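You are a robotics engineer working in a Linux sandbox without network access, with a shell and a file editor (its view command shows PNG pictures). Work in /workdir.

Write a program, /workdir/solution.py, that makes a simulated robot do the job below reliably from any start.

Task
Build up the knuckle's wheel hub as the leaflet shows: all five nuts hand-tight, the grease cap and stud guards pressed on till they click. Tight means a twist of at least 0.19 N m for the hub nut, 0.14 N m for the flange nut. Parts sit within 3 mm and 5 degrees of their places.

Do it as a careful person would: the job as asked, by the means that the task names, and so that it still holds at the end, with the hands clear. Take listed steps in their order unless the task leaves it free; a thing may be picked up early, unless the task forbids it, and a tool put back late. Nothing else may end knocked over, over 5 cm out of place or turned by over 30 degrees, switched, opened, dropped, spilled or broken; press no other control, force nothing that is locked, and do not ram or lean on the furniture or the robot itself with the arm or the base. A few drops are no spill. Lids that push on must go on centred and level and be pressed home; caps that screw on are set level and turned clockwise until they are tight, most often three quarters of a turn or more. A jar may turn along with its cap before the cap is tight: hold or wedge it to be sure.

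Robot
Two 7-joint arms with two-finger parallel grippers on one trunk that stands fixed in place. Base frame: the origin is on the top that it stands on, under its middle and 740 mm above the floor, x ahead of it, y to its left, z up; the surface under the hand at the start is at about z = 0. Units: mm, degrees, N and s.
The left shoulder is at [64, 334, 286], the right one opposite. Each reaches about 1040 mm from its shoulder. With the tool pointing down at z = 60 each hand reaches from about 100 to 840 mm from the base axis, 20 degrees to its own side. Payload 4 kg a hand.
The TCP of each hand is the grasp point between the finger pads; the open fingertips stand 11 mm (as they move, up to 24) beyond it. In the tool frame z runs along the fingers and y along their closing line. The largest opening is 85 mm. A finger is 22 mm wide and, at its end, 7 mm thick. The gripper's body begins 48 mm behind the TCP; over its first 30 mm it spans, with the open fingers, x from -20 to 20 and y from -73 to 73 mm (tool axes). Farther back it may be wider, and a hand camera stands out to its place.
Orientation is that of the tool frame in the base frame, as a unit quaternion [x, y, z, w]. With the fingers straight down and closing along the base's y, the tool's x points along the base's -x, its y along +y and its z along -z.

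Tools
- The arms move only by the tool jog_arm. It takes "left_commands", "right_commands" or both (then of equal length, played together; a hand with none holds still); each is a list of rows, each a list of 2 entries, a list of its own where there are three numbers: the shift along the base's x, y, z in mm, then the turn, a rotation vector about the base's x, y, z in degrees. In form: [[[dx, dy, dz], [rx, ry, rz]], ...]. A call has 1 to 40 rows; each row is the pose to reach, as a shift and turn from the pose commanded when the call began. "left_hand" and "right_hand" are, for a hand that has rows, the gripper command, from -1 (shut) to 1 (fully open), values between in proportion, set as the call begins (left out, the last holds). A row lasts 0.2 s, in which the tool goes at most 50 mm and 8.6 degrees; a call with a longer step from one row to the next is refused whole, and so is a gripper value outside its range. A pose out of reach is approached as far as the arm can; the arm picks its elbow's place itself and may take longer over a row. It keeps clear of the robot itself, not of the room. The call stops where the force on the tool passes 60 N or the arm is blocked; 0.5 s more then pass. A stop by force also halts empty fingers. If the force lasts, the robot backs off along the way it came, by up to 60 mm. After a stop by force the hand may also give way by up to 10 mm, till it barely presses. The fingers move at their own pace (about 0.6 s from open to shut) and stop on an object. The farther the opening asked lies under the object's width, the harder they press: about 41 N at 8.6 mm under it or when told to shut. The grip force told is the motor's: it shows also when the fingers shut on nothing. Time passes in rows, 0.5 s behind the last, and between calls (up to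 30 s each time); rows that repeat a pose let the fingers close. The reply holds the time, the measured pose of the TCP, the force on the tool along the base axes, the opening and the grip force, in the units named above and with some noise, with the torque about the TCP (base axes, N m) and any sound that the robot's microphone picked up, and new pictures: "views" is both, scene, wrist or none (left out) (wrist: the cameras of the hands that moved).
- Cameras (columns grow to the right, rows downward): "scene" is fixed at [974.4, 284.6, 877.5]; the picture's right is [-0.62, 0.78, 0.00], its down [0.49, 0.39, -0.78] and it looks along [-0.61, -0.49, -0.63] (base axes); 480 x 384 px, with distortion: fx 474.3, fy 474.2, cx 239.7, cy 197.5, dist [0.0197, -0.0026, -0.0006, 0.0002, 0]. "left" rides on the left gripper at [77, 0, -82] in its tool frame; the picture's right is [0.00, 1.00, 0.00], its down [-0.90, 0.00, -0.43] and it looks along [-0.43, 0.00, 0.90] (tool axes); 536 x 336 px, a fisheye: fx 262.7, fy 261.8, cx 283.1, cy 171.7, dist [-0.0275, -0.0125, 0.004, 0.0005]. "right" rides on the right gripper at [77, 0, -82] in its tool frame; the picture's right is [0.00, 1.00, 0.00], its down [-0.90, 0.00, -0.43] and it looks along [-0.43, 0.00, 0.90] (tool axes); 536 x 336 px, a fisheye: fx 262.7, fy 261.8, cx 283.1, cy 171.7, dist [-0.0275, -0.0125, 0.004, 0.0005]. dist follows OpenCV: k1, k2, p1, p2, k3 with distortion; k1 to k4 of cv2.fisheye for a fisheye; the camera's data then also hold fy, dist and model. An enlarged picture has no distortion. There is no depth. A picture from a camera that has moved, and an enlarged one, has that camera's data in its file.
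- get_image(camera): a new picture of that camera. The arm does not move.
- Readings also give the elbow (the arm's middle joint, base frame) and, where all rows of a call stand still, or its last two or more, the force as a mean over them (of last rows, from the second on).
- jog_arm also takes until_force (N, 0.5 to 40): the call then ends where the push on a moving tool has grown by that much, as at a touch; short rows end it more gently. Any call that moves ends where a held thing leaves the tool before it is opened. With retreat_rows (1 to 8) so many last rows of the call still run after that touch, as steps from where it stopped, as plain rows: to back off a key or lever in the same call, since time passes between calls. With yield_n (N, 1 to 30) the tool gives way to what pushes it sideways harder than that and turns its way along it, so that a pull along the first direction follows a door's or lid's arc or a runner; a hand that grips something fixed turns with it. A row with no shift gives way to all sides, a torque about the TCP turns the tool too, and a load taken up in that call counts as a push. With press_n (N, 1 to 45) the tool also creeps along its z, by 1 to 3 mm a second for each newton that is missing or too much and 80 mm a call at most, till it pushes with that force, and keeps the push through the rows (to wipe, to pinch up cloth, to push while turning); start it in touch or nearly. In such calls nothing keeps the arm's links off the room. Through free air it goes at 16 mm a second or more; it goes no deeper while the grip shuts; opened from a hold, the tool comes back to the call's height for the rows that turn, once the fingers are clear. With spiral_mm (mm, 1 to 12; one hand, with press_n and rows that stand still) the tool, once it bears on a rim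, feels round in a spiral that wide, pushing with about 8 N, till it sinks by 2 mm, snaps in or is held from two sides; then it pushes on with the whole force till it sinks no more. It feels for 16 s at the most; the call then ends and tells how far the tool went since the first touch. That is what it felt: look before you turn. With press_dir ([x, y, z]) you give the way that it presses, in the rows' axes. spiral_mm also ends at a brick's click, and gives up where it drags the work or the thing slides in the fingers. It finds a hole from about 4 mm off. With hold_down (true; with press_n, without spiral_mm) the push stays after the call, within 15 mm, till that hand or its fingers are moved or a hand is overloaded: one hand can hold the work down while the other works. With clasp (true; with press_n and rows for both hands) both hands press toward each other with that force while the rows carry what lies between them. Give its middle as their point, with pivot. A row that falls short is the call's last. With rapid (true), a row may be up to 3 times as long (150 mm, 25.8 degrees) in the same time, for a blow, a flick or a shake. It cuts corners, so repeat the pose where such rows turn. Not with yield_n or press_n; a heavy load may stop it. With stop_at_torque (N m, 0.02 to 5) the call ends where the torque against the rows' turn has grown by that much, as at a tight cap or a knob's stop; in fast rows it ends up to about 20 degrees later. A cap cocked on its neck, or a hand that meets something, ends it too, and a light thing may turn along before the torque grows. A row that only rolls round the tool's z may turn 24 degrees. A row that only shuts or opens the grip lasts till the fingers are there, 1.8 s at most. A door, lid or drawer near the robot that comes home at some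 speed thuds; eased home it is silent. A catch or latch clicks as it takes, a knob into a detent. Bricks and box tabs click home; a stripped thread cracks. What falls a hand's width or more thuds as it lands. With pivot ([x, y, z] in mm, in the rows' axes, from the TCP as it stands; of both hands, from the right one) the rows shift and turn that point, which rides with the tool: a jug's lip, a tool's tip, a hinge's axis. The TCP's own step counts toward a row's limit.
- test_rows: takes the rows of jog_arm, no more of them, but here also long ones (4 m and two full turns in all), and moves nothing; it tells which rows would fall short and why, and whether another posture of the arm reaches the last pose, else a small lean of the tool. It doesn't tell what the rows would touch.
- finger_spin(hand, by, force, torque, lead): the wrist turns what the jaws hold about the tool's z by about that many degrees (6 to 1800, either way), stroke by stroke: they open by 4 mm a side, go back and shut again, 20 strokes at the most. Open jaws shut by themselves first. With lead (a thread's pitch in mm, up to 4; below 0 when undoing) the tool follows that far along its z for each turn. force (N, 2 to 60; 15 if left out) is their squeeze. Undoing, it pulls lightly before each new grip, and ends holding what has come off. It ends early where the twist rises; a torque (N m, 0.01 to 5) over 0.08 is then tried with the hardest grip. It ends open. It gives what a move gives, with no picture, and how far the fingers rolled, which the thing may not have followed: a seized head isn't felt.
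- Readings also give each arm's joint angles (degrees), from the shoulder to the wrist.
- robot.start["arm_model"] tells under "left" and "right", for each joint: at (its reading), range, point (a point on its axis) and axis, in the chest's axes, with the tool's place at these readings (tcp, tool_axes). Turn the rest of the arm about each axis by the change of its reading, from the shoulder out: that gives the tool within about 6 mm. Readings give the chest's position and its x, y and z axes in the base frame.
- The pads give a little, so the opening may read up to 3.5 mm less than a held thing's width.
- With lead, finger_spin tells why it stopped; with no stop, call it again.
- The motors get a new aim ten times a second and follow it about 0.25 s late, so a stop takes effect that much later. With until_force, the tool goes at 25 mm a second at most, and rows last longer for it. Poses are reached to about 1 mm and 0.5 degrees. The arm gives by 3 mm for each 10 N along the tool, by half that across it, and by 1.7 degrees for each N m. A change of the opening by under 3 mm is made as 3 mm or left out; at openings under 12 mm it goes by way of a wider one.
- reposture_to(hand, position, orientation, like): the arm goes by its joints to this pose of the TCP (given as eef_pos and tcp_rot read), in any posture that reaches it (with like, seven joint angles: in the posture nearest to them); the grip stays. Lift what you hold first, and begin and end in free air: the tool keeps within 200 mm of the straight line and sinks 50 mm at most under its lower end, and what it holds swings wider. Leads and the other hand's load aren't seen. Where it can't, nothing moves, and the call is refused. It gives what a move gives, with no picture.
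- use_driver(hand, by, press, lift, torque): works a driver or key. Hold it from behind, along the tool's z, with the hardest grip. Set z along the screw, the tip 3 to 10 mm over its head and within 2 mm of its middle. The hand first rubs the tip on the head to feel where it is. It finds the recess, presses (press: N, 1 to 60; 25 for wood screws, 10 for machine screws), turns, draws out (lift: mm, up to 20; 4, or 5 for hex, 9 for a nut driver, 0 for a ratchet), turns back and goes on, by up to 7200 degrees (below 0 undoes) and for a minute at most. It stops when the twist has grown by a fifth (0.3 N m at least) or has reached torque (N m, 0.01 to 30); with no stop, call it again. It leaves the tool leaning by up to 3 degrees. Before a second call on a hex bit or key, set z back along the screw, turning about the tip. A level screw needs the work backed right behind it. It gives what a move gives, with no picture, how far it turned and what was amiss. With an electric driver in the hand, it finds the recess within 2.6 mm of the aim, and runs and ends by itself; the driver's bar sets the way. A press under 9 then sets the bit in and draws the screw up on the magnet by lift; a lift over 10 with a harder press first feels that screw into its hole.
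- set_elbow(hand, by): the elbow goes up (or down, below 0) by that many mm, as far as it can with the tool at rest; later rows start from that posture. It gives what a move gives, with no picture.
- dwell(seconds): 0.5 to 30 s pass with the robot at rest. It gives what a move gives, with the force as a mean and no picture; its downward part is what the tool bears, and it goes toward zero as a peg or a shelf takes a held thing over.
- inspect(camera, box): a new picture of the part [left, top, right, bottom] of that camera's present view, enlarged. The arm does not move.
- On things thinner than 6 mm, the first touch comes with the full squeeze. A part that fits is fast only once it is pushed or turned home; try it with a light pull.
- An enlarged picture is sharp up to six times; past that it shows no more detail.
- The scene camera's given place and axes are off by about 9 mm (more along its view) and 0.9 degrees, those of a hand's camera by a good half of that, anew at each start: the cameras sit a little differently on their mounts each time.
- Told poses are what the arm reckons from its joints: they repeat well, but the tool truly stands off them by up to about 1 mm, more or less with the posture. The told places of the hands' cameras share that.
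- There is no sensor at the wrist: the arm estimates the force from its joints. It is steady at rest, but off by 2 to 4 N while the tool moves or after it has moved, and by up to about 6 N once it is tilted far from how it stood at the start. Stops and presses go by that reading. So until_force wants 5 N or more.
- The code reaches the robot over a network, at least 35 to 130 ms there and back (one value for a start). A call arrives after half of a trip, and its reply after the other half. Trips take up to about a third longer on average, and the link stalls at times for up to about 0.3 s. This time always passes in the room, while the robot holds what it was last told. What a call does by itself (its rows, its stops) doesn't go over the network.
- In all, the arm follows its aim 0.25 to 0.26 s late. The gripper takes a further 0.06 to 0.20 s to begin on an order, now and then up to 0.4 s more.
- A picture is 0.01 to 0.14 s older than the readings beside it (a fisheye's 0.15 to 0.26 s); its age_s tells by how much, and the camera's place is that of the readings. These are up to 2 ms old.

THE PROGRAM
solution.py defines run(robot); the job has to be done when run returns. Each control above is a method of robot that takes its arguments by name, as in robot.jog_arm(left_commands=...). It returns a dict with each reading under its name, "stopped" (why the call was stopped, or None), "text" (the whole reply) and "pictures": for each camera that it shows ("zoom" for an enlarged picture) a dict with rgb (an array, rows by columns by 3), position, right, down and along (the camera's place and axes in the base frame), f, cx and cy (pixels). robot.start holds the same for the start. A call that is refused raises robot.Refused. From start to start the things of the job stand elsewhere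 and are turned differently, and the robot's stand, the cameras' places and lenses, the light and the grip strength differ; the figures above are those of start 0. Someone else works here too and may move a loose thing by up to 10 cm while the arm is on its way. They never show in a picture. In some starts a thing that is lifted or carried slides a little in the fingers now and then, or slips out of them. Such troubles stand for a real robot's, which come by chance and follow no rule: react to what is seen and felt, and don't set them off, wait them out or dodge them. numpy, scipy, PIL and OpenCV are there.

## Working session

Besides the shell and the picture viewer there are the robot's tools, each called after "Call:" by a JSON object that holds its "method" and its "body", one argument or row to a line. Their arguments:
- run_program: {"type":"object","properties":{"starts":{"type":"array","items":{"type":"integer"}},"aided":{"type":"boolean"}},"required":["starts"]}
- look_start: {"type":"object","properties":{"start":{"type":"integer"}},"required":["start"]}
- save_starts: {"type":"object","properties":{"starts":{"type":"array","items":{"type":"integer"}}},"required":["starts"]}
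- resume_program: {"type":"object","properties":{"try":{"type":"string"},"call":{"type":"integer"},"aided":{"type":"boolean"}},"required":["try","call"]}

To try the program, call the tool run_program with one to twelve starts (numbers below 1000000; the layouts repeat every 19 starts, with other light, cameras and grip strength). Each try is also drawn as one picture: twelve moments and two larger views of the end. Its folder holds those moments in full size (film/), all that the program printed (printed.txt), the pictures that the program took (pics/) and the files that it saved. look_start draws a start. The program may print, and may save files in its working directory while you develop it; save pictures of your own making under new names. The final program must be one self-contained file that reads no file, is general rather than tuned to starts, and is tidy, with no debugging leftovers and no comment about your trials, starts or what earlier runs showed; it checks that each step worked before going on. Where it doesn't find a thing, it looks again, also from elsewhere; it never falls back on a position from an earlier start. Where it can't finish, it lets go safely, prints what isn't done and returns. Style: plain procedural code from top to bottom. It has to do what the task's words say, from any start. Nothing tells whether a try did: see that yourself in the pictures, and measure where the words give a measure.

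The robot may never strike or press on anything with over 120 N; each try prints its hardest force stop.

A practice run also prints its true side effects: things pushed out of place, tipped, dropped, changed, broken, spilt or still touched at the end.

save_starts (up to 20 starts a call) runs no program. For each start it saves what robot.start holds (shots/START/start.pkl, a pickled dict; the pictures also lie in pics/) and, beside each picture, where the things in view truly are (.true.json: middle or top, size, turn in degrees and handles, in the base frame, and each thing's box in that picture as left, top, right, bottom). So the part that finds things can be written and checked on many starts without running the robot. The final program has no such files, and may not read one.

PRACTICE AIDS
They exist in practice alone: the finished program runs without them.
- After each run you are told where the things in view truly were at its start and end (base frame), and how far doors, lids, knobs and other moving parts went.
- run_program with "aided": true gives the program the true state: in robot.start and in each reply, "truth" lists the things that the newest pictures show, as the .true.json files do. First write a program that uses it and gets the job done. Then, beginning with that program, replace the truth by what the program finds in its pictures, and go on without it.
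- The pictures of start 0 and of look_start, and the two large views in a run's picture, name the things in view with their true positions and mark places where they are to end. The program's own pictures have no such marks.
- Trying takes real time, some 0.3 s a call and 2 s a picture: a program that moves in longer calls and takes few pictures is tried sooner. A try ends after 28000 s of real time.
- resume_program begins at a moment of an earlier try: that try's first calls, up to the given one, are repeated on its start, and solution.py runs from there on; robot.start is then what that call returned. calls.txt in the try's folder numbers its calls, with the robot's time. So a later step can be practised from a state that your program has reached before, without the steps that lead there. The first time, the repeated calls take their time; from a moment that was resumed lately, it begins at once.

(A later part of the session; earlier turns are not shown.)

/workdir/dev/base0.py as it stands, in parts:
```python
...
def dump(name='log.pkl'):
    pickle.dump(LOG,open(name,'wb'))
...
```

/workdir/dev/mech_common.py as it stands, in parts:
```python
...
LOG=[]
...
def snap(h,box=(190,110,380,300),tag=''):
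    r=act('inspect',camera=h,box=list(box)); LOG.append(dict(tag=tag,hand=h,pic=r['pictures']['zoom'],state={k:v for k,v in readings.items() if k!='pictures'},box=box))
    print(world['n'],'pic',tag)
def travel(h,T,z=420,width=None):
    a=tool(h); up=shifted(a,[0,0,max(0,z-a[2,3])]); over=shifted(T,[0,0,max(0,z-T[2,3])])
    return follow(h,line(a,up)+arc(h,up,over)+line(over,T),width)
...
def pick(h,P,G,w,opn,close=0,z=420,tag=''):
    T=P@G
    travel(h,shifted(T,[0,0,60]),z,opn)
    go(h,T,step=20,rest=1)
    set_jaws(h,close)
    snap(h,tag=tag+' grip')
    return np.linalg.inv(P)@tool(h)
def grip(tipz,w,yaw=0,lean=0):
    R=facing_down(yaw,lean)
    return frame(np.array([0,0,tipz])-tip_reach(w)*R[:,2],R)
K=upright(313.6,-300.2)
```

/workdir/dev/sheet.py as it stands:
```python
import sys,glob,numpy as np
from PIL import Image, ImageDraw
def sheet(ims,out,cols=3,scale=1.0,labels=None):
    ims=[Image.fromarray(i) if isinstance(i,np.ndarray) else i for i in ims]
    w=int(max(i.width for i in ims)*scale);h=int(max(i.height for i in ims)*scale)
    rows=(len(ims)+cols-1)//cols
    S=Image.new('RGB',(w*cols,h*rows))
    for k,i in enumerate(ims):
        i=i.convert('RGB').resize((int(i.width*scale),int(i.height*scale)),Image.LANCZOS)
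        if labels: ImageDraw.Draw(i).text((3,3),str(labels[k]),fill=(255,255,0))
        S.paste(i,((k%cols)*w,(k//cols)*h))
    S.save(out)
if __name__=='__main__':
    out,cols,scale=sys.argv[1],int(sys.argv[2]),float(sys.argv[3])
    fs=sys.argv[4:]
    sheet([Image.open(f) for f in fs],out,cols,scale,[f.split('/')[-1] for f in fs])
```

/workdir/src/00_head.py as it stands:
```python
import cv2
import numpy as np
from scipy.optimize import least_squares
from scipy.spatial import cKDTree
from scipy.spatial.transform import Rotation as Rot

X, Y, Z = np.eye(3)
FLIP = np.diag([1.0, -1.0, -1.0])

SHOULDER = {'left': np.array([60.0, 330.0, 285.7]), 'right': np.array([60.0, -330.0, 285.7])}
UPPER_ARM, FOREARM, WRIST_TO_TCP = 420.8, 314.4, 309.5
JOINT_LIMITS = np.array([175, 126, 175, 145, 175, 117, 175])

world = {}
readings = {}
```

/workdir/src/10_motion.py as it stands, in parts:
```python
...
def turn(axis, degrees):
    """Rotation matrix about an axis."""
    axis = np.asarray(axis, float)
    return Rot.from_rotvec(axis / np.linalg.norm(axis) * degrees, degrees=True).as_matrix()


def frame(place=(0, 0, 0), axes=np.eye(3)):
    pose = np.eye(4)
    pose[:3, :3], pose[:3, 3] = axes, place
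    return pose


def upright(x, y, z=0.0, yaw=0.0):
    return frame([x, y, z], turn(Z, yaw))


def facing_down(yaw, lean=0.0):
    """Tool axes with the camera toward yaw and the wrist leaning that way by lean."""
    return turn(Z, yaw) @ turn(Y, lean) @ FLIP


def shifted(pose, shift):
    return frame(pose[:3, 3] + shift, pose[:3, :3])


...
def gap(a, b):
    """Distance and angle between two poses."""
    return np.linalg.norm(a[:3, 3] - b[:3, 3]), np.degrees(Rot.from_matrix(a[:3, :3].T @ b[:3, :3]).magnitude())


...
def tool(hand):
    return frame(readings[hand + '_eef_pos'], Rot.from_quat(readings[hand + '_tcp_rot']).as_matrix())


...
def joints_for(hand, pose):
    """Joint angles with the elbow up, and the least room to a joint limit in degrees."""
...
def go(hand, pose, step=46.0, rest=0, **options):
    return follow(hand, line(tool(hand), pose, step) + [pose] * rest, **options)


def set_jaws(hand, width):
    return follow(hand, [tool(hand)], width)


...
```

Call:
{"method": "resume_program", "body": {
  "try": "009_start1",
  "call": 41,
  "aided": true
}}

```text
start 1: the program ran to its end; ended at 541 s after 49 calls; force stops 3, the hardest at 84 N; side effects: none; picture: runs/010_start1/film.png
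truly, at the start (base frame, mm): splash shield middle [242.0, -581.0, 8.0], turned -2.0 degrees; bearing unit middle [405.0, -465.0, 24.0], turned -82.0 degrees; grease seal middle [410.0, -659.0, 4.0], turned 4.0 degrees; wheel hub middle [409.0, -74.0, 38.0], turned 98.0 degrees; hub washer middle [215.0, 85.0, 14.0], turned 90.0 degrees; guide bush middle [485.0, -288.0, 15.0], turned -124.0 degrees; guide bush middle [80.0, -175.0, 15.0], turned 135.0 degrees; speed sensor middle [195.0, 176.0, 19.0], turned 60.0 degrees; flange nut middle [158.0, -145.0, 7.0], turned 40.0 degrees; flange nut middle [244.0, 10.0, 7.0], turned -170.0 degrees; flange nut middle [294.0, -160.0, 7.0], turned -123.0 degrees; flange nut middle [450.0, 162.0, 7.0], turned -13.0 degrees; hub nut middle [314.0, 173.0, 7.0], turned -91.0 degrees; grease cap middle [420.0, -288.0, 12.0], turned -62.0 degrees; stud guard middle [281.0, -61.0, 13.0], turned 10.0 degrees; stud guard middle [373.0, 92.0, 13.0], turned 174.0 degrees
truly, at the end (base frame, mm): splash shield middle [299.0, -315.0, 237.0], turned 90.0 degrees; bearing unit middle [405.0, -465.0, 24.0], turned -82.0 degrees; grease seal middle [410.0, -659.0, 4.0], turned 4.0 degrees; wheel hub middle [409.0, -74.0, 38.0], turned 98.0 degrees; hub washer middle [215.0, 85.0, 14.0], turned 90.0 degrees; guide bush middle [405.0, -234.0, 220.0], turned -124.0 degrees; guide bush middle [80.0, -175.0, 15.0], turned 135.0 degrees; speed sensor middle [274.0, -213.0, 237.0], turned 101.0 degrees; flange nut middle [158.0, -145.0, 7.0], turned 40.0 degrees; flange nut middle [351.0, -257.0, 244.0], turned 151.0 degrees; flange nut middle [294.0, -160.0, 7.0], turned -123.0 degrees; flange nut middle [351.0, -343.0, 244.0], turned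 -61.0 degrees; hub nut middle [314.0, 173.0, 7.0], turned -91.0 degrees; grease cap middle [420.0, -288.0, 12.0], turned -62.0 degrees; stud guard middle [281.0, -61.0, 13.0], turned 10.0 degrees; stud guard middle [373.0, 92.0, 13.0], turned 174.0 degrees
ilt': 0, 'foot_top_z': [237.0, 250.0]}
   TRUTH {'name': 'flange nut', 'centre': [351.0, -343.0, 253.0], 'size': [21.0, 21.0, 13.0], 'yaw': -62.0, 'tilt': 0, 'foot_top_z': [246.0, 259.0]}
expected [ 349.51974214 -342.53465918  280.        ]
83 finger_spin {'by': 1080, 'lead': 1.5, 'torque': 0.25} t 418.0 [349.7, -343.7, 268.8] F [0.2, -0.6, 0.4] T [0.18, 0.03, 0.04] op 29.4 0.1 q [1, 0, 3, 114, 0, 66, -148]  
    TEXT stops so far: 3, the hardest at 84 N | fingers rolled: 870.0 | strokes: 6
84 pic spun
   TRUTH {'name': 'flange nut', 'centre': [351.0, -257.0, 244.0], 'size': [21.0, 21.0, 13.0], 'yaw': 151.0, 'tilt': 0, 'foot_top_z': [237.0, 250.0]}
   TRUTH {'name': 'flange nut', 'centre': [351.0, -343.0, 249.0], 'size': [21.0, 21.0, 13.0], 'yaw': 148.0, 'tilt': 0, 'foot_top_z': [242.0, 255.0]}
85 finger_spin {'by': 1080, 'lead': 1.5, 'torque': 0.25} t 489.1 [350.7, -342.8, 264.2] F [-1.0, 0.5, 1.0] T [-0.02, -0.03, -0.05] op 29.1 0.1 q [0, 0, 2, 114, 0, 65, -147]  
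    TEXT stops so far: 3, the hardest at 84 N | fingers rolled: 900.0 | strokes: 6
86 pic spun
   TRUTH {'name': 'flange nut', 'centre': [351.0, -257.0, 244.0], 'size': [21.0, 21.0, 13.0], 'yaw': 151.0, 'tilt': 0, 'foot_top_z': [237.0, 250.0]}
   TRUTH {'name': 'flange nut', 'centre': [351.0, -343.0, 245.0], 'size': [21.0, 21.0, 13.0], 'yaw': -34.0, 'tilt': 0, 'foot_top_z': [239.0, 252.0]}
87 finger_spin {'by': 1080, 'lead': 1.5, 'torque': 0.25} t 539.3 [349.8, -343.9, 263.2] F [1.6, -1.7, 0.1] T [0.17, 0.27, 0.02] op 28.8 0.1 q [-2, 0, 1, 115, 0, 64, 29] STOP the twist at the wrist rose to the torque asked for
    TEXT stops so far: 3, the hardest at 84 N | fingers rolled: 424.0 | strokes: 5 | stopped: the twist at the wrist rose to the torque asked for
88 pic spun
   TRUTH {'name': 'flange nut', 'centre': [351.0, -257.0, 244.0], 'size': [21.0, 21.0, 13.0], 'yaw': 151.0, 'tilt': 0, 'foot_top_z': [237.0, 250.0]}
   TRUTH {'name': 'flange nut', 'centre': [351.0, -343.0, 244.0], 'size': [21.0, 21.0, 13.0], 'yaw': -61.0, 'tilt': 0, 'foot_top_z': [237.0, 250.0]}
89 jog_arm {} t 540.4 [348.8, -343.1, 323.1] F [-0.1, 0.2, 0.5] T [0.13, 0.06, -0.07] op 29.1 0.0 q [-1, -3, 1, 106, 1, 76, 29]  
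90 pic nut done
   TRUTH {'name': 'flange nut', 'centre': [351.0, -257.0, 244.0], 'size': [21.0, 21.0, 13.0], 'yaw': 151.0, 'tilt': 0, 'foot_top_z': [237.0, 250.0]}
   TRUTH {'name': 'flange nut', 'centre': [351.0, -343.0, 244.0], 'size': [21.0, 21.0, 13.0], 'yaw': -61.0, 'tilt': 0, 'foot_top_z': [237.0, 250.0]}
```

```bash
cd /workdir; grep -v TRUTH runs/010_start1/printed.txt | sed -n 1,52p | cut -c1-270; grep TRUTH runs/010_start1/printed.txt | sort | uniq | cut -c1-200; python3 dev/sheet.py v/a.png 5 0.55 $(ls runs/010_start1/pics/*zoom.png | head -10)
```

```text
42 jog_arm {} t 89.8 [417.2, -302.9, 368.3] F [-1.4, 0.5, -0.6] T [-0.19, -0.01, 0.26] op 19.8 0.0 q [8, 29, 8, 65, -4, 117, 10]  
43 pic bush side
44 jog_arm {'right_hand': 0.6941176470588235} t 91.2 [415.9, -303.3, 370.8] F [-0.9, 1.3, -1.2] T [-0.11, 0.05, 0.34] op 72.3 0.0 q [1, 29, -5, 64, 0, 118, 4]  
45 jog_arm {} t 94.0 [410.9, -381.9, 221.9] F [-1.1, -2.1, 0.8] T [0.33, 0.08, 0.12] op 82.9 0.6 q [-13, 23, -4, 96, -1, 76, 20] STOP stopped in row 12 (right hand): the force on the tool passed its limit at 84 N (the readings are from after the stop); the commanded pos
46 jog_arm {'right_hand': -1.0} t 95.6 [412.0, -363.2, 236.3] F [-5.3, 27.5, 32.3] T [0.55, 0.18, -0.09] op 28.5 34.0 q [-11, 21, -4, 96, -1, 77, 18]  
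47 pic bearing grip
48 jog_arm {} t 98.2 [411.6, -363.2, 237.2] F [-1.8, 0.5, 1.0] T [-0.24, -0.2, -0.09] op 28.5 34.1 q [-35, 26, -41, 95, 12, 79, 3] STOP stopped in row 3 (right hand): the force on the tool passed its limit at 69 N (the readings are from after the stop); the commanded po
49 pic bearing over
50 jog_arm {} t 99.6 [410.1, -362.8, 241.8] F [-7.3, 0.4, 17.0] T [-0.43, 0.18, 0.3] op 27.5 33.9 q [-34, 24, -40, 97, 13, 77, 1] STOP stopped in row 4 (right hand): the force on the tool passed its limit at 68 N (the readings are from after the stop); the commanded pos
51 pic bearing near
52 jog_arm {'press_n': 15, 'spiral_mm': 4} t 116.6 [409.5, -362.5, 241.0] F [5.4, 1.1, 4.3] T [-0.17, 0.06, -0.47] op 27.5 33.5 q [-33, 23, -38, 98, 12, 76, 2]  
    TEXT the right tool went since the first touch: [-0.6, 0.2, -0.8] | stops so far: 3, the hardest at 84 N
53 pic bearing in
expected [ 334.69969816 -200.36492231  441.6       ]
54 jog_arm {'right_hand': 0.6000000000000001} t 118.3 [409.5, -362.5, 241.0] F [-0.8, 0.1, 1.2] T [0.09, 0.01, 0.09] op 67.8 0.1 q [-33, 23, -38, 98, 12, 76, 2]  
55 jog_arm {} t 119.4 [405.8, -361.6, 328.6] F [-1.4, 0.9, -0.7] T [0.08, -0.12, 0.06] op 67.8 0.0 q [-34, 18, -38, 86, 8, 91, 7]  
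56 pic bearing done
57 jog_arm {'right_hand': -0.24705882352941178} t 123.7 [242.8, 9.6, 88.7] F [-1.2, 0.2, 0.4] T [-0.02, 0.04, 0.12] op 32.0 0.0 q [35, 35, -37, 114, 31, 41, -82]  
58 jog_arm {} t 125.3 [244.9, 9.6, 26.4] F [0.0, -0.6, 1.0] T [0.2, 0.21, 0.17] op 32.0 0.1 q [41, 41, -29, 117, 39, 31, -88]  
59 jog_arm {'right_hand': -1.0} t 126.3 [245.4, 10.0, 26.7] F [-0.3, -0.7, 0.7] T [0.15, 0.0, 0.17] op 19.5 33.5 q [41, 41, -29, 117, 38, 31, -88]  
60 pic nut grip
61 jog_arm {} t 130.4 [350.8, -258.0, 287.1] F [-1.0, 0.6, 0.1] T [0.0, -0.03, 0.24] op 19.5 33.7 q [-14, 2, -28, 109, 1, 69, -14]  
62 pic nut over
63 jog_arm {} t 131.6 [350.9, -256.6, 279.6] F [-1.1, 1.0, -0.2] T [-0.03, 0.04, 0.16] op 19.5 33.5 q [-14, 2, -28, 110, 1, 68, -15]  
64 jog_arm {'press_n': 6, 'spiral_mm': 3} t 143.2 [350.7, -257.5, 272.7] F [-0.2, -1.1, 0.5] T [0.09, 0.14, 0.11] op 19.5 33.7 q [-13, 2, -28, 112, 1, 66, -16] STOP stopped in row 2 (right hand): it sank and bears again, or is held from two sides; the commanded pose is 
    TEXT the right tool went since the first touch: [-0.5, 0.1, -0.2] | stops so far: 3, the hardest at 84 N | stopped in row 2 (right hand): it sank and bears again, or is held from two sides; the commanded pose is now the measured one
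65 pic nut on
expected [ 350.87873085 -257.54310745  278.5       ]
66 finger_spin {'by': 1080, 'lead': 1.5, 'torque': 0.25} t 202.7 [350.6, -257.3, 268.0] F [-0.9, -0.4, 0.4] T [0.23, -0.1, 0.12] op 29.4 0.0 q [4, 2, -11, 112, 1, 66, -156]  
    TEXT stops so far: 3, the hardest at 84 N | fingers rolled: 860.0 | strokes: 6
67 pic spun
68 finger_spin {'by': 1080, 'lead': 1.5, 'torque': 0.25} t 272.8 [350.3, -257.4, 263.5] F [-0.9, -0.1, 0.1] T [0.08, 0.01, 0.0] op 29.4 0.0 q [10, 2, -4, 113, 1, 65, -156]  
    TEXT stops so far: 3, the hardest at 84 N | fingers rolled: 900.0 | strokes: 6
69 pic spun
70 finger_spin {'by': 1080, 'lead': 1.5, 'torque': 0.25} t 324.0 [350.3, -257.3, 262.8] F [-0.7, -0.3, -0.3] T [-0.07, 0.19, -0.03] op 30.4 0.0 q [7, 2, -8, 113, 0, 65, -15] STOP the twist at the wrist rose to the torque asked for
    TEXT stops so far: 3, the hardest at 84 N | fingers rolled: 419.0 | strokes: 5 | stopped: the twist at the wrist rose to the torque asked for
71 pic spun
72 jog_arm {} t 325.3 [350.2, -257.3, 323.1] F [-1.4, -0.1, 0.0] T [-0.04, 0.07, 0.0] op 30.4 0.0 q [6, -1, -7, 104, 0, 76, -14]  
73 pic nut done
74 jog_arm {'right_hand': -0.24705882352941178} t 330.9 [450.1, 161.3, 86.5] F [-0.4, 0.2, -0.5] T [0.03, 0.1, 0.01] op 33.3 0.1 q [48, 55, -8, 60, 7, 65, -8]  
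75 jog_arm {} t 332.3 [449.5, 162.4, 27.9] F [-0.7, 0.1, 0.3] T [0.07, 0.06, 0.14] op 33.3 0.1 q [48, 59, -7, 62, 7, 59, -9]  
76 jog_arm {'right_hand': -1.0} t 333.8 [449.6, 162.4, 28.2] F [-0.9, 0.2, 0.4] T [0.03, -0.09, 0.13] op 19.5 33.8 q [48, 59, -7, 62, 7, 59, -8]  
77 pic nut grip
78 jog_arm {} t 340.0 [349.4, -343.0, 287.7] F [-0.9, 0.3, -0.1] T [0.01, 0.02, 0.18] op 19.5 33.8 q [8, -1, 11, 111, 0, 70, 3]  
79 pic nut over
80 jog_arm {} t 341.2 [350.1, -341.8, 282.5] F [-0.8, -0.5, -0.1] T [0.09, -0.02, 0.18] op 19.5 33.6 q [8, -1, 11, 112, 0, 68, 3]  
81 jog_arm {'press_n': 6, 'spiral_mm': 3} t 358.0 [350.3, -343.2, 273.5] F [-0.8, 0.0, 0.6] T [0.07, 0.1, 0.2] op 19.5 33.2 q [8, 0, 10, 114, 0, 66, 3] STOP stopped in row 2 (right hand): it sank and bears again, or is held from two sides; the commanded pose is now the 
    TEXT the right tool went since the first touch: [-0.1, 0.1, -0.5] | stops so far: 3, the hardest at 84 N | stopped in row 2 (right hand): it sank and bears again, or is held from two sides; the commanded pose is now the measured one
82 pic nut on
expected [ 349.51974214 -342.53465918  280.        ]
83 finger_spin {'by': 1080, 'lead': 1.5, 'torque': 0.25} t 418.0 [349.7, -343.7, 268.8] F [0.2, -0.6, 0.4] T [0.18, 0.03, 0.04] op 29.4 0.1 q [1, 0, 3, 114, 0, 66, -148]  
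    TEXT stops so far: 3, the hardest at 84 N | fingers rolled: 870.0 | strokes: 6
   TRUTH {'name': 'flange nut', 'centre': [351.0, -257.0, 244.0], 'size': [21.0, 21.0, 13.0], 'yaw': 151.0, 'tilt': 0, 'foot_top_z': [237.0, 250.0]}
   TRUTH {'name': 'flange nut', 'centre': [351.0, -257.0, 245.0], 'size': [21.0, 21.0, 13.0], 'yaw': -140.0, 'tilt': 0, 'foot_top_z': [239.0, 252.0]}
   TRUTH {'name': 'flange nut', 'centre': [351.0, -257.0, 249.0], 'size': [21.0, 21.0, 13.0], 'yaw': 39.0, 'tilt': 0, 'foot_top_z': [243.0, 256.0]}
   TRUTH {'name': 'flange nut', 'centre': [351.0, -257.0, 253.0], 'size': [21.0, 21.0, 13.0], 'yaw': 179.0, 'tilt': 0, 'foot_top_z': [246.0, 259.0]}
   TRUTH {'name': 'flange nut', 'centre': [351.0, -343.0, 244.0], 'size': [21.0, 21.0, 13.0], 'yaw': -61.0, 'tilt': 0, 'foot_top_z': [237.0, 250.0]}
   TRUTH {'name': 'flange nut', 'centre': [351.0, -343.0, 245.0], 'size': [21.0, 21.0, 13.0], 'yaw': -34.0, 'tilt': 0, 'foot_top_z': [239.0, 252.0]}
   TRUTH {'name': 'flange nut', 'centre': [351.0, -343.0, 249.0], 'size': [21.0, 21.0, 13.0], 'yaw': 148.0, 'tilt': 0, 'foot_top_z': [242.0, 255.0]}
   TRUTH {'name': 'flange nut', 'centre': [351.0, -343.0, 253.0], 'size': [21.0, 21.0, 13.0], 'yaw': -62.0, 'tilt': 0, 'foot_top_z': [246.0, 259.0]}
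   TRUTH {'name': 'guide bush', 'centre': [405.0, -234.0, 220.0], 'size': [20.0, 20.0, 30.0], 'yaw': -124.0, 'tilt': 0, 'foot_top_z': [205.0, 235.0]}
   TRUTH {'name': 'speed sensor', 'centre': [274.0, -213.0, 237.0], 'size': [16.0, 16.0, 38.0], 'yaw': 101.0, 'tilt': 31, 'foot_top_z': [216.0, 258.0]}
   TRUTH {'name': 'splash shield', 'centre': [299.0, -315.0, 237.0], 'size': [168.0, 168.0, 16.0], 'yaw': 90.0, 'tilt': 0, 'foot_top_z': [229.0, 245.0]}
```

View /workdir/v/a.png

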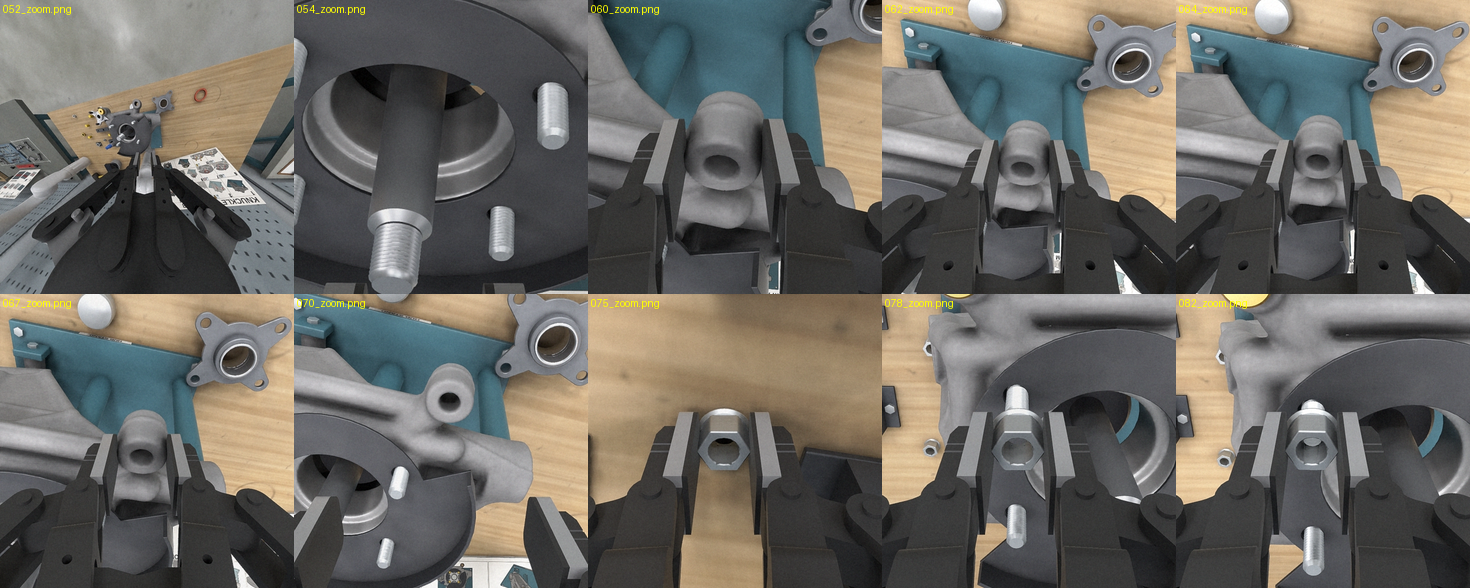

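```bash
cd /workdir; cat >> dev/mech_common.py <<'E'
_follow=follow
def follow(h,poses,width=None,**o):
    for p in poses[-1:]:
        if joints_for(h,p)[1]<0: raise RuntimeError('unreachable %s %s'%(p[:3,3],joints_for(h,p)))
    r=_follow(h,poses,width,**o)
    if not o and (r['stopped'] or gap(tool(h),poses[-1])[0]>5):
        print(r['text']); pickle.dump(LOG,open('log.pkl','wb')); raise RuntimeError('did not arrive')
    return r
def truth(*names):
    for t in readings.get('truth',[]):
        if any(n in t['name'] for n in names) and t['centre'][2]>100: print('   TRUTH',t['name'],t['centre'],t['yaw'],t['tilt'],t['foot_top_z'])
def look(h,Xp,yaw,lean,dist=200,half=45,tag='',z=360):
    R=facing_down(yaw,lean); travel(h,frame(np.array(Xp)-R@([77,0,-82]+dist*np.array([-.33,0,.944])),R),z); snap(h,(283-half,145-half,283+half,145+half),tag)
E
cat > dev/t2.py <<'E'
import time
def run(robot):
    world['robot']=robot; readings.update(robot.start); h='right'; world['n']=41
    look(h,[405,-234,222],0,28,170,tag='bush side'); truth('bush','sensor','shield')
    look(h,[274,-213,237],25,0,170,tag='sensor side')
    look(h,[274,-213,237],115,0,170,tag='sensor top')
    # regrasp sensor, press, pull
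    R=turn(Z,114.5)@turn(Y,31); ax=R[:,2]; T=frame(np.array([274,-213,237])-19*ax,R)@grip(14.5,16)
    travel(h,shifted(T,ax*40),340,32); go(h,T,step=15); set_jaws(h,0); snap(h,tag='sensor held'); truth('sensor')
    follow(h,[tool(h)]*6,press_n=26); snap(h,tag='sensor pressed'); truth('sensor')
    go(h,shifted(tool(h),ax*4),step=1,until_force=8); snap(h,tag='sensor pulled'); truth('sensor')
    follow(h,[tool(h)]*6,press_n=20)
    set_jaws(h,30); go(h,shifted(tool(h),ax*50)); snap(h,(183,60,383,260),tag='sensor done'); truth('sensor')
    T=upright(405,-234,205)@grip(21,20)
    travel(h,shifted(T,Z*30),340,34); go(h,T,step=15); set_jaws(h,0)
    follow(h,[tool(h)]*6,press_n=26); snap(h,tag='bush pressed'); truth('bush')
    go(h,shifted(tool(h),Z*4),step=1,until_force=8); snap(h,tag='bush pulled'); truth('bush')
    follow(h,[tool(h)]*6,press_n=20); set_jaws(h,34)
    # bearing
    P=upright(405,-465,0,-82); G=pick(h,P,grip(32.5,52,90),52,72,z=400,tag='bearing')
    T=K@upright(0,0,206,-90)@G
    travel(h,shifted(T,[0,0,95]),400); snap(h,(153,60,413,320),tag='bearing over')
    go(h,shifted(T,[0,0,30]),step=15,rest=1,until_force=10); snap(h,(153,60,413,320),tag='bearing near')
    follow(h,[tool(h)]*2,press_n=15,spiral_mm=4); snap(h,(153,60,413,320),tag='bearing in'); truth('bearing','shield')
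    print('expected',T[:3,3])
    set_jaws(h,68); go(h,shifted(tool(h),[0,0,90])); snap(h,(183,60,383,260),tag='bearing done'); truth('bearing','shield')
    # seal
    P=upright(410,-659,0,0); G=pick(h,P,grip(1.5,57),57,75,close=54,z=400,tag='seal')
    T=K@upright(0,0,249.5)@G
    travel(h,shifted(T,[0,0,55]),380); snap(h,(153,60,413,320),tag='seal over'); truth('seal')
    go(h,shifted(T,[0,0,8]),step=15,rest=1,until_force=10)
    follow(h,[tool(h)]*2,press_n=10,spiral_mm=3); snap(h,(153,60,413,320),tag='seal in'); truth('seal')
    print('expected',T[:3,3])
    set_jaws(h,70); go(h,shifted(tool(h),[0,0,90])); snap(h,(183,60,383,260),tag='seal done'); truth('seal')
    # hub
    P=upright(409,-74,0,8); G=pick(h,P,grip(53,48),48,66,z=400,tag='hub')
    T=K@upright(0,0,209)@G
    travel(h,shifted(T,[0,0,92]),420); snap(h,(153,60,413,320),tag='hub over'); truth('wheel')
    follow(h,[tool(h)]*2,press_n=15,spiral_mm=4); snap(h,(153,60,413,320),tag='hub in 1'); truth('wheel')
    follow(h,[tool(h)]*2,press_n=15,spiral_mm=4); snap(h,(153,60,413,320),tag='hub in 2'); truth('wheel')
    print('expected',T[:3,3])
    set_jaws(h,64); go(h,shifted(tool(h),[0,0,90])); snap(h,(183,60,383,260),tag='hub done'); truth('wheel','seal')
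    pickle.dump(LOG,open('log.pkl','wb'))
E
cat src/00_head.py src/10_motion.py dev/mech_common.py dev/t2.py > solution.py
```

```text
(no output)
```

Call:
{"method": "resume_program", "body": {
  "try": "009_start1",
  "call": 41,
  "aided": true
}}

```text
start 1: the program crashed; ended at 110 s after 17 calls; force stops 0; side effects: none; picture: runs/011_start1/film.png
truly, at the start (base frame, mm): splash shield middle [242.0, -581.0, 8.0], turned -2.0 degrees; bearing unit middle [405.0, -465.0, 24.0], turned -82.0 degrees; grease seal middle [410.0, -659.0, 4.0], turned 4.0 degrees; wheel hub middle [409.0, -74.0, 38.0], turned 98.0 degrees; hub washer middle [215.0, 85.0, 14.0], turned 90.0 degrees; guide bush middle [485.0, -288.0, 15.0], turned -124.0 degrees; guide bush middle [80.0, -175.0, 15.0], turned 135.0 degrees; speed sensor middle [195.0, 176.0, 19.0], turned 60.0 degrees; flange nut middle [158.0, -145.0, 7.0], turned 40.0 degrees; flange nut middle [244.0, 10.0, 7.0], turned -170.0 degrees; flange nut middle [294.0, -160.0, 7.0], turned -123.0 degrees; flange nut middle [450.0, 162.0, 7.0], turned -13.0 degrees; hub nut middle [314.0, 173.0, 7.0], turned -91.0 degrees; grease cap middle [420.0, -288.0, 12.0], turned -62.0 degrees; stud guard middle [281.0, -61.0, 13.0], turned 10.0 degrees; stud guard middle [373.0, 92.0, 13.0], turned 174.0 degrees
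truly, at the end (base frame, mm): splash shield middle [299.0, -315.0, 237.0], turned 90.0 degrees; bearing unit middle [405.0, -465.0, 24.0], turned -82.0 degrees; grease seal middle [410.0, -659.0, 4.0], turned 4.0 degrees; wheel hub middle [409.0, -74.0, 38.0], turned 98.0 degrees; hub washer middle [215.0, 85.0, 14.0], turned 90.0 degrees; guide bush middle [405.0, -234.0, 220.0], turned -124.0 degrees; guide bush middle [80.0, -175.0, 15.0], turned 135.0 degrees; speed sensor middle [274.0, -213.0, 237.0], turned 100.0 degrees; flange nut middle [158.0, -145.0, 7.0], turned 40.0 degrees; flange nut middle [244.0, 10.0, 7.0], turned -170.0 degrees; flange nut middle [294.0, -160.0, 7.0], turned -123.0 degrees; flange nut middle [450.0, 162.0, 7.0], turned -13.0 degrees; hub nut middle [314.0, 173.0, 7.0], turned -91.0 degrees; grease cap middle [420.0, -288.0, 12.0], turned -62.0 degrees; stud guard middle [281.0, -61.0, 13.0], turned 10.0 degrees; stud guard middle [373.0, 92.0, 13.0], turned 174.0 degrees
.6 [269.6, -205.0, 253.9] F [-11.2, 4.5, 24.5] T [0.12, 0.22, -0.12] op 16.0 33.7 q [53, 7, -9, 118, 26, 76, 41]  
    TEXT 
53 pic sensor pressed
   TRUTH speed sensor [274.0, -213.0, 237.0] 100.0 31 [216.0, 258.0]
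54 jog_arm {'until_force': 8} t 105.2 [269.6, -204.9, 253.9] F [-8.2, 1.6, 17.2] T [0.17, 0.13, -0.09] op 16.0 34.0 q [54, 7, -9, 118, 26, 76, 41]  
    TEXT 
55 pic sensor pulled
   TRUTH speed sensor [274.0, -213.0, 237.0] 100.0 32 [216.0, 258.0]
56 jog_arm {'press_n': 20} t 107.1 [269.6, -204.9, 253.9] F [-8.9, 3.7, 19.7] T [0.15, 0.18, -0.08] op 16.0 34.0 q [53, 7, -9, 118, 26, 76, 41]  
    TEXT 
57 jog_arm {'right_hand': -0.2941176470588235} t 109.4 [269.3, -205.1, 254.0] F [-1.1, -1.0, 0.5] T [0.3, 0.04, -0.01] op 30.4 0.2 q [53, 7, -9, 118, 26, 76, 41]  
58 jog_arm {} t 110.4 [260.5, -183.9, 290.7] F [-0.9, -1.2, 0.3] T [0.39, -0.12, -0.05] op 30.4 0.0 q [55, 6, -11, 112, 24, 84, 41]  
clock: 110.4
left_eef_pos: [200.0, 559.9, 350.1]
left_tcp_rot: [0.866, 0.499, 0.0, 0.0]
left_force: [0.7, -0.7, -0.3]
left_torque: [0.19, 0.28, 0.22]
left_opening: 85.1
left_gripper_force: 0.0
left_joint angles: [-57.1, -5.7, 1.7, 104.0, 0.2, 81.8, -1.2]
left_elbow: [32.7, 298.0, 705.1]
right_eef_pos: [260.5, -183.9, 290.7]
right_tcp_rot: [0.522, 0.811, -0.143, 0.223]
right_force: [-0.9, -1.2, 0.3]
right_torque: [0.39, -0.12, -0.05]
right_opening: 30.4
right_gripper_force: 0.0
right_joint angles: [55.1, 6.1, -10.7, 111.9, 23.8, 84.1, 41.4]
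right_elbow: [90.1, -296.9, 704.1]
right joints allow a turn about the tool's z of: [220.0, -130.0]
chest position: [-0.1, 0.1, 285.7]
chest axes: [[1.0, 0.0, 0.0], [0.0, 1.0, 0.0], [0.0, 0.0, 1.0]]
Traceback (most recent call last):
  File "solution.py", line 240, in run
    set_jaws(h,30); go(h,shifted(tool(h),ax*50)); snap(h,(183,60,383,260),tag='sensor done'); truth('sensor')
                    ~~^^^^^^^^^^^^^^^^^^^^^^^^^^
  File "solution.py", line 171, in go
    return follow(hand, line(tool(hand), pose, step) + [pose] * rest, **options)
  File "solution.py", line 221, in follow
    print(r['text']); pickle.dump(LOG,open('log.pkl','wb')); raise RuntimeError('did not arrive')
                                                             ^^^^^^^^^^^^^^^^^^^^^^^^^^^^^^^^^^^^
RuntimeError: did not arrive
```

```bash
cd /workdir; cat runs/011_start1/printed.txt | sed 's/ T \[[^]]*\]//; s/; the commanded pose is now the measured one//g; s/STOP stopped.*/STOP/' | cut -c1-230; python3 dev/sheet.py v/a.png 6 0.46 $(ls runs/011_start1/pics/*zoom.png | tail -n +2)
```

```text
42 jog_arm {} t 90.2 [424.1, -234.7, 300.8] F [-0.3, -0.3, 0.2] op 19.8 0.0 q [16, 30, 9, 74, -8, 104, -7]  
43 pic bush side
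   TRUTH splash shield [299.0, -315.0, 237.0] 90.0 0 [229.0, 245.0]
   TRUTH guide bush [405.0, -234.0, 220.0] -124.0 0 [205.0, 235.0]
   TRUTH speed sensor [274.0, -213.0, 237.0] 101.0 31 [216.0, 258.0]
44 jog_arm {} t 93.3 [255.5, -221.3, 316.3] F [-0.9, -0.3, 0.0] op 19.8 0.0 q [27, -11, -1, 115, 0, 76, -3]  
45 pic sensor side
46 jog_arm {} t 96.8 [282.6, -231.9, 315.0] F [-0.4, -0.3, 0.8] op 19.8 0.0 q [40, -9, 14, 113, 2, 76, 88]  
47 pic sensor top
48 jog_arm {'right_hand': -0.24705882352941178} t 99.2 [261.0, -185.1, 287.8] F [-1.3, -0.6, 0.7] op 32.0 0.1 q [56, 6, -10, 113, 24, 84, 41]  
49 jog_arm {} t 100.4 [270.0, -204.0, 254.6] F [-1.2, -0.3, 0.6] op 32.0 0.0 q [54, 7, -9, 118, 26, 76, 40]  
50 jog_arm {'right_hand': -1.0} t 101.7 [269.5, -205.0, 254.3] F [-3.4, -2.3, 1.2] op 16.0 33.6 q [54, 7, -9, 118, 26, 76, 41]  
51 pic sensor held
   TRUTH speed sensor [274.0, -213.0, 237.0] 100.0 31 [217.0, 258.0]
52 jog_arm {'press_n': 26} t 103.6 [269.6, -205.0, 253.9] F [-11.2, 4.5, 24.5] op 16.0 33.7 q [53, 7, -9, 118, 26, 76, 41]  
    TEXT 
53 pic sensor pressed
   TRUTH speed sensor [274.0, -213.0, 237.0] 100.0 31 [216.0, 258.0]
54 jog_arm {'until_force': 8} t 105.2 [269.6, -204.9, 253.9] F [-8.2, 1.6, 17.2] op 16.0 34.0 q [54, 7, -9, 118, 26, 76, 41]  
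    TEXT 
55 pic sensor pulled
   TRUTH speed sensor [274.0, -213.0, 237.0] 100.0 32 [216.0, 258.0]
56 jog_arm {'press_n': 20} t 107.1 [269.6, -204.9, 253.9] F [-8.9, 3.7, 19.7] op 16.0 34.0 q [53, 7, -9, 118, 26, 76, 41]  
    TEXT 
57 jog_arm {'right_hand': -0.2941176470588235} t 109.4 [269.3, -205.1, 254.0] F [-1.1, -1.0, 0.5] op 30.4 0.2 q [53, 7, -9, 118, 26, 76, 41]  
58 jog_arm {} t 110.4 [260.5, -183.9, 290.7] F [-0.9, -1.2, 0.3] op 30.4 0.0 q [55, 6, -11, 112, 24, 84, 41]  
clock: 110.4
left_eef_pos: [200.0, 559.9, 350.1]
left_tcp_rot: [0.866, 0.499, 0.0, 0.0]
left_force: [0.7, -0.7, -0.3]
left_torque: [0.19, 0.28, 0.22]
left_opening: 85.1
left_gripper_force: 0.0
left_joint angles: [-57.1, -5.7, 1.7, 104.0, 0.2, 81.8, -1.2]
left_elbow: [32.7, 298.0, 705.1]
right_eef_pos: [260.5, -183.9, 290.7]
right_tcp_rot: [0.522, 0.811, -0.143, 0.223]
right_force: [-0.9, -1.2, 0.3]
right_torque: [0.39, -0.12, -0.05]
right_opening: 30.4
right_gripper_force: 0.0
right_joint angles: [55.1, 6.1, -10.7, 111.9, 23.8, 84.1, 41.4]
right_elbow: [90.1, -296.9, 704.1]
right joints allow a turn about the tool's z of: [220.0, -130.0]
chest position: [-0.1, 0.1, 285.7]
chest axes: [[1.0, 0.0, 0.0], [0.0, 1.0, 0.0], [0.0, 0.0, 1.0]]
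Traceback (most recent call last):
  File "solution.py", line 240, in run
    set_jaws(h,30); go(h,shifted(tool(h),ax*50)); snap(h,(183,60,383,260),tag='sensor done'); truth('sensor')
                    ~~^^^^^^^^^^^^^^^^^^^^^^^^^^
  File "solution.py", line 171, in go
    return follow(hand, line(tool(hand), pose, step) + [pose] * rest, **options)
  File "solution.py", line 221, in follow
    print(r['text']); pickle.dump(LOG,open('log.pkl','wb')); raise RuntimeError('did not arrive')
                                                             ^^^^^^^^^^^^^^^^^^^^^^^^^^^^^^^^^^^^
RuntimeError: did not arrive
```

```bash
cd /workdir; python3 dev/sheet.py v/a.png 3 0.8 $(ls runs/011_start1/pics/*zoom.png | tail -n +2 | head -3)
```

```text
(no output)
```

View /workdir/v/a.png

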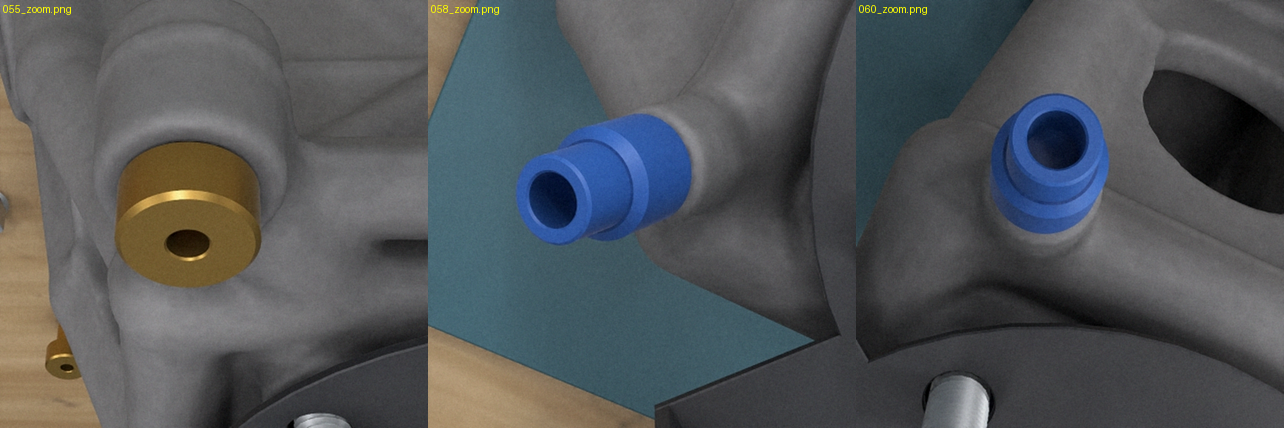

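```bash
cd /workdir; sed -i 's/gap(tool(h),poses\[-1\])\[0\]>5/gap(tool(h),poses[-1])[0]>12/' dev/mech_common.py
python3 - <<'E'
s=open('/workdir/dev/t2.py').read()
a=s.index("    look(h,[405"); b=s.index("    # bearing")
s=s[:a]+s[b:]
s=s.replace("world['n']=41","world['n']=58")
open('/workdir/dev/t2.py','w').write(s)
E
cat src/00_head.py src/10_motion.py dev/mech_common.py dev/t2.py > solution.py
cat > dev/show.sh <<'E'
#!/bin/bash
cat $1/printed.txt | sed 's/ T \[[^]]*\]//; s/; the commanded pose is now the measured one//g; s/STOP stopped.*/STOP/; s/ q \[[^]]*\]//; s/jog_arm //; s/right_hand/rh/; s/\(\.[0-9][0-9]\)[0-9]*/\1/g' | grep -v '^    TEXT $' | cut -c1-200
E
chmod +x dev/show.sh
```

```text
(no output)
```

Call:
{"method": "resume_program", "body": {
  "try": "011_start1",
  "call": 58,
  "aided": true
}}

```text
start 1: the program ran to its end; ended at 222 s after 38 calls; force stops 0; side effects: none; picture: runs/012_start1/film.png
truly, at the start (base frame, mm): splash shield middle [242.0, -581.0, 8.0], turned -2.0 degrees; bearing unit middle [405.0, -465.0, 24.0], turned -82.0 degrees; grease seal middle [410.0, -659.0, 4.0], turned 4.0 degrees; wheel hub middle [409.0, -74.0, 38.0], turned 98.0 degrees; hub washer middle [215.0, 85.0, 14.0], turned 90.0 degrees; guide bush middle [485.0, -288.0, 15.0], turned -124.0 degrees; guide bush middle [80.0, -175.0, 15.0], turned 135.0 degrees; speed sensor middle [195.0, 176.0, 19.0], turned 60.0 degrees; flange nut middle [158.0, -145.0, 7.0], turned 40.0 degrees; flange nut middle [244.0, 10.0, 7.0], turned -170.0 degrees; flange nut middle [294.0, -160.0, 7.0], turned -123.0 degrees; flange nut middle [450.0, 162.0, 7.0], turned -13.0 degrees; hub nut middle [314.0, 173.0, 7.0], turned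 -91.0 degrees; grease cap middle [420.0, -288.0, 12.0], turned -62.0 degrees; stud guard middle [281.0, -61.0, 13.0], turned 10.0 degrees; stud guard middle [373.0, 92.0, 13.0], turned 174.0 degrees
truly, at the end (base frame, mm): splash shield middle [299.0, -315.0, 237.0], turned 90.0 degrees; bearing unit middle [315.0, -300.0, 251.0], turned -93.0 degrees; grease seal middle [318.0, -298.0, 278.0], turned 11.0 degrees; wheel hub middle [315.0, -300.0, 273.0], turned 91.0 degrees; hub washer middle [215.0, 85.0, 14.0], turned 90.0 degrees; guide bush middle [405.0, -234.0, 220.0], turned -124.0 degrees; guide bush middle [80.0, -175.0, 15.0], turned 135.0 degrees; speed sensor middle [274.0, -213.0, 237.0], turned 100.0 degrees; flange nut middle [158.0, -145.0, 7.0], turned 40.0 degrees; flange nut middle [244.0, 10.0, 7.0], turned -170.0 degrees; flange nut middle [294.0, -160.0, 7.0], turned -123.0 degrees; flange nut middle [450.0, 162.0, 7.0], turned -13.0 degrees; hub nut middle [314.0, 173.0, 7.0], turned -91.0 degrees; grease cap middle [420.0, -288.0, 12.0], turned -62.0 degrees; stud guard middle [281.0, -61.0, 13.0], turned 10.0 degrees; stud guard middle [373.0, 92.0, 13.0], turned 174.0 degrees
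se seal [316.0, -300.0, 277.0] 10.0 6 [270.0, 284.0]
expected [ 313.8 -299.7  270.2]
81 jog_arm {'right_hand': 0.6470588235294117} t 178.2 [312.1, -300.5, 277.0] F [0.4, 0.6, 1.3] T [-0.02, 0.18, -0.07] op 70.4 0.1 q [19, -6, 11, 118, 2, 68, -7]  
82 jog_arm {} t 179.5 [309.1, -301.7, 364.1] F [-1.0, 1.0, 0.8] T [-0.07, 0.08, -0.04] op 70.4 0.0 q [19, -9, 10, 104, 2, 85, -7]  
83 pic seal done
   TRUTH grease seal [316.0, -300.0, 277.0] 10.0 6 [270.0, 284.0]
84 jog_arm {'right_hand': 0.5529411764705883} t 183.0 [408.9, -73.3, 133.6] F [-0.2, 0.0, -0.3] T [0.0, 0.19, 0.12] op 66.6 0.0 q [36, 29, -1, 104, 0, 48, -29]  
85 jog_arm {} t 184.4 [409.2, -74.7, 73.9] F [-0.5, -0.3, 1.6] T [0.13, 0.04, 0.04] op 66.6 0.0 q [35, 35, -1, 108, 0, 38, -28]  
86 jog_arm {'right_hand': -1.0} t 186.2 [409.4, -74.9, 75.5] F [-1.3, -0.9, 2.7] T [0.06, 0.01, 0.01] op 46.1 33.5 q [35, 34, -1, 108, 1, 38, -28]  
87 pic hub grip
88 jog_arm {} t 190.1 [313.3, -300.7, 375.0] F [0.5, -0.3, -6.0] T [0.11, 0.24, 0.1] op 46.1 33.8 q [17, -8, 9, 102, 1, 87, -8]  
89 pic hub over
   TRUTH wheel hub [314.0, -300.0, 338.0] 89.0 0 [300.0, 375.0]
90 jog_arm {'press_n': 15, 'spiral_mm': 4} t 201.3 [315.3, -299.4, 311.1] F [0.2, -1.0, -4.3] T [0.14, -0.13, -0.04] op 46.1 33.7 q [16, -6, 8, 112, 2, 75, -9] STOP stopped in row 2 (right hand): it sank and bears again, or is held from two sides; the commanded pose is now the measured one
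    TEXT the right tool went since the first touch: [0.5, 1.4, -0.1] | stopped in row 2 (right hand): it sank and bears again, or is held from two sides; the commanded pose is now the measured one
91 pic hub in 1
   TRUTH wheel hub [315.0, -300.0, 274.0] 90.0 1 [235.0, 313.0]
92 jog_arm {'press_n': 15, 'spiral_mm': 4} t 218.7 [315.7, -301.0, 311.2] F [1.2, 11.4, 1.6] T [0.32, 0.12, -0.06] op 46.1 33.8 q [15, -5, 8, 111, 0, 76, -5]  
    TEXT the right tool went since the first touch: [0.4, -1.7, 0.3]
93 pic hub in 2
   TRUTH wheel hub [315.0, -300.0, 274.0] 91.0 1 [235.0, 312.0]
expected [ 313.87085144 -301.1469105   284.5       ]
94 jog_arm {'right_hand': 0.5058823529411764} t 220.7 [315.7, -300.9, 311.4] F [-0.7, -0.1, -0.3] T [-0.06, 0.07, -0.03] op 64.6 0.2 q [15, -6, 8, 111, 0, 76, -5]  
95 jog_arm {} t 221.7 [314.3, -306.4, 398.7] F [-1.0, -0.9, -0.5] T [0.2, 0.04, 0.12] op 64.6 0.1 q [15, -7, 8, 96, 1, 92, -5]  
96 pic hub done
   TRUTH grease seal [318.0, -298.0, 278.0] 11.0 1 [274.0, 283.0]
   TRUTH wheel hub [315.0, -300.0, 273.0] 91.0 1 [234.0, 313.0]
```

```bash
cd /workdir; dev/show.sh runs/012_start1; python3 dev/sheet.py v/a.png 5 0.5 $(ls runs/012_start1/pics/*zoom.png)
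```

```text
59 {'rh': 0.69} t 115.8 [404.8, -465.6, 112.5] F [-1.1, 0.1, 0.7] op 72.3 0.1  
60 {} t 117.3 [405.2, -465.2, 52.8] F [-0.7, 0.0, 0.9] op 72.3 0.2  
61 {'rh': -1.0} t 119.0 [405.5, -465.7, 53.0] F [-0.3, -0.1, 0.2] op 51.8 33.5  
62 pic bearing grip
63 {} t 122.6 [313.0, -299.6, 354.4] F [0.0, -0.3, -6.9] op 51.8 34.1  
64 pic bearing over
65 {'until_force': 10} t 126.1 [315.1, -301.6, 288.1] F [-0.9, -1.4, -6.2] op 51.8 33.2  
66 pic bearing near
67 {'press_n': 15, 'spiral_mm': 4} t 141.9 [307.4, -298.8, 283.8] F [-1.5, -4.2, 2.8] op 51.5 32.6  
    TEXT the right tool went since the first touch: [-8.7, 3.3, -0.8]
68 pic bearing in
   TRUTH splash shield [299.0, -315.0, 237.0] 90.0 0 [229.0, 245.0]
   TRUTH bearing unit [308.0, -298.0, 251.0] -95.0 0 [227.0, 275.0]
expected [ 313.99 -300.96   259.        ]
69 {'rh': 0.60} t 143.9 [307.5, -298.7, 283.9] F [-0.7, -1.0, 0.2] op 68.5 0.1  
70 {} t 144.9 [307.6, -296.8, 370.6] F [-0.8, -1.0, -0.7] op 68.5 0.0  
71 pic bearing done
   TRUTH splash shield [299.0, -315.0, 237.0] 90.0 0 [229.0, 245.0]
   TRUTH bearing unit [308.0, -298.0, 251.0] -95.0 0 [227.0, 275.0]
72 {'rh': 0.76} t 149.4 [409.6, -659.3, 80.6] F [-0.4, -0.8, 1.2] op 75.2 0.0  
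73 {} t 150.9 [410.2, -658.6, 20.6] F [-0.7, 0.8, 0.1] op 75.2 0.1  
74 {'rh': 0.27} t 152.3 [410.2, -658.5, 20.7] F [-0.6, 0.8, 0.0] op 57.0 10.1  
75 pic seal grip
76 {} t 157.0 [314.2, -299.6, 325.0] F [-0.6, 0.3, 0.9] op 57.0 9.7  
77 pic seal over
   TRUTH grease seal [314.0, -299.0, 309.0] 5.0 0 [305.0, 313.0]
78 {'until_force': 10} t 159.9 [314.6, -299.1, 281.9] F [-0.2, 1.7, 8.8] op 56.3 10.7  
79 {'press_n': 10, 'spiral_mm': 3} t 176.7 [312.3, -300.5, 276.9] F [4.6, 1.6, 7.3] op 56.0 9.8  
    TEXT the right tool went since the first touch: [-2.2, -1.4, -4.9]
80 pic seal in
   TRUTH grease seal [316.0, -300.0, 277.0] 10.0 6 [270.0, 284.0]
expected [ 313.8 -299.7  270.2]
81 {'rh': 0.64} t 178.2 [312.1, -300.5, 277.0] F [0.4, 0.6, 1.3] op 70.4 0.1  
82 {} t 179.5 [309.1, -301.7, 364.1] F [-1.0, 1.0, 0.8] op 70.4 0.0  
83 pic seal done
   TRUTH grease seal [316.0, -300.0, 277.0] 10.0 6 [270.0, 284.0]
84 {'rh': 0.55} t 183.0 [408.9, -73.3, 133.6] F [-0.2, 0.0, -0.3] op 66.6 0.0  
85 {} t 184.4 [409.2, -74.7, 73.9] F [-0.5, -0.3, 1.6] op 66.6 0.0  
86 {'rh': -1.0} t 186.2 [409.4, -74.9, 75.5] F [-1.3, -0.9, 2.7] op 46.1 33.5  
87 pic hub grip
88 {} t 190.1 [313.3, -300.7, 375.0] F [0.5, -0.3, -6.0] op 46.1 33.8  
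89 pic hub over
   TRUTH wheel hub [314.0, -300.0, 338.0] 89.0 0 [300.0, 375.0]
90 {'press_n': 15, 'spiral_mm': 4} t 201.3 [315.3, -299.4, 311.1] F [0.2, -1.0, -4.3] op 46.1 33.7 STOP
    TEXT the right tool went since the first touch: [0.5, 1.4, -0.1] | stopped in row 2 (right hand): it sank and bears again, or is held from two sides
91 pic hub in 1
   TRUTH wheel hub [315.0, -300.0, 274.0] 90.0 1 [235.0, 313.0]
92 {'press_n': 15, 'spiral_mm': 4} t 218.7 [315.7, -301.0, 311.2] F [1.2, 11.4, 1.6] op 46.1 33.8  
    TEXT the right tool went since the first touch: [0.4, -1.7, 0.3]
93 pic hub in 2
   TRUTH wheel hub [315.0, -300.0, 274.0] 91.0 1 [235.0, 312.0]
expected [ 313.87 -301.14   284.5       ]
94 {'rh': 0.50} t 220.7 [315.7, -300.9, 311.4] F [-0.7, -0.1, -0.3] op 64.6 0.2  
95 {} t 221.7 [314.3, -306.4, 398.7] F [-1.0, -0.9, -0.5] op 64.6 0.1  
96 pic hub done
   TRUTH grease seal [318.0, -298.0, 278.0] 11.0 1 [274.0, 283.0]
   TRUTH wheel hub [315.0, -300.0, 273.0] 91.0 1 [234.0, 313.0]
```

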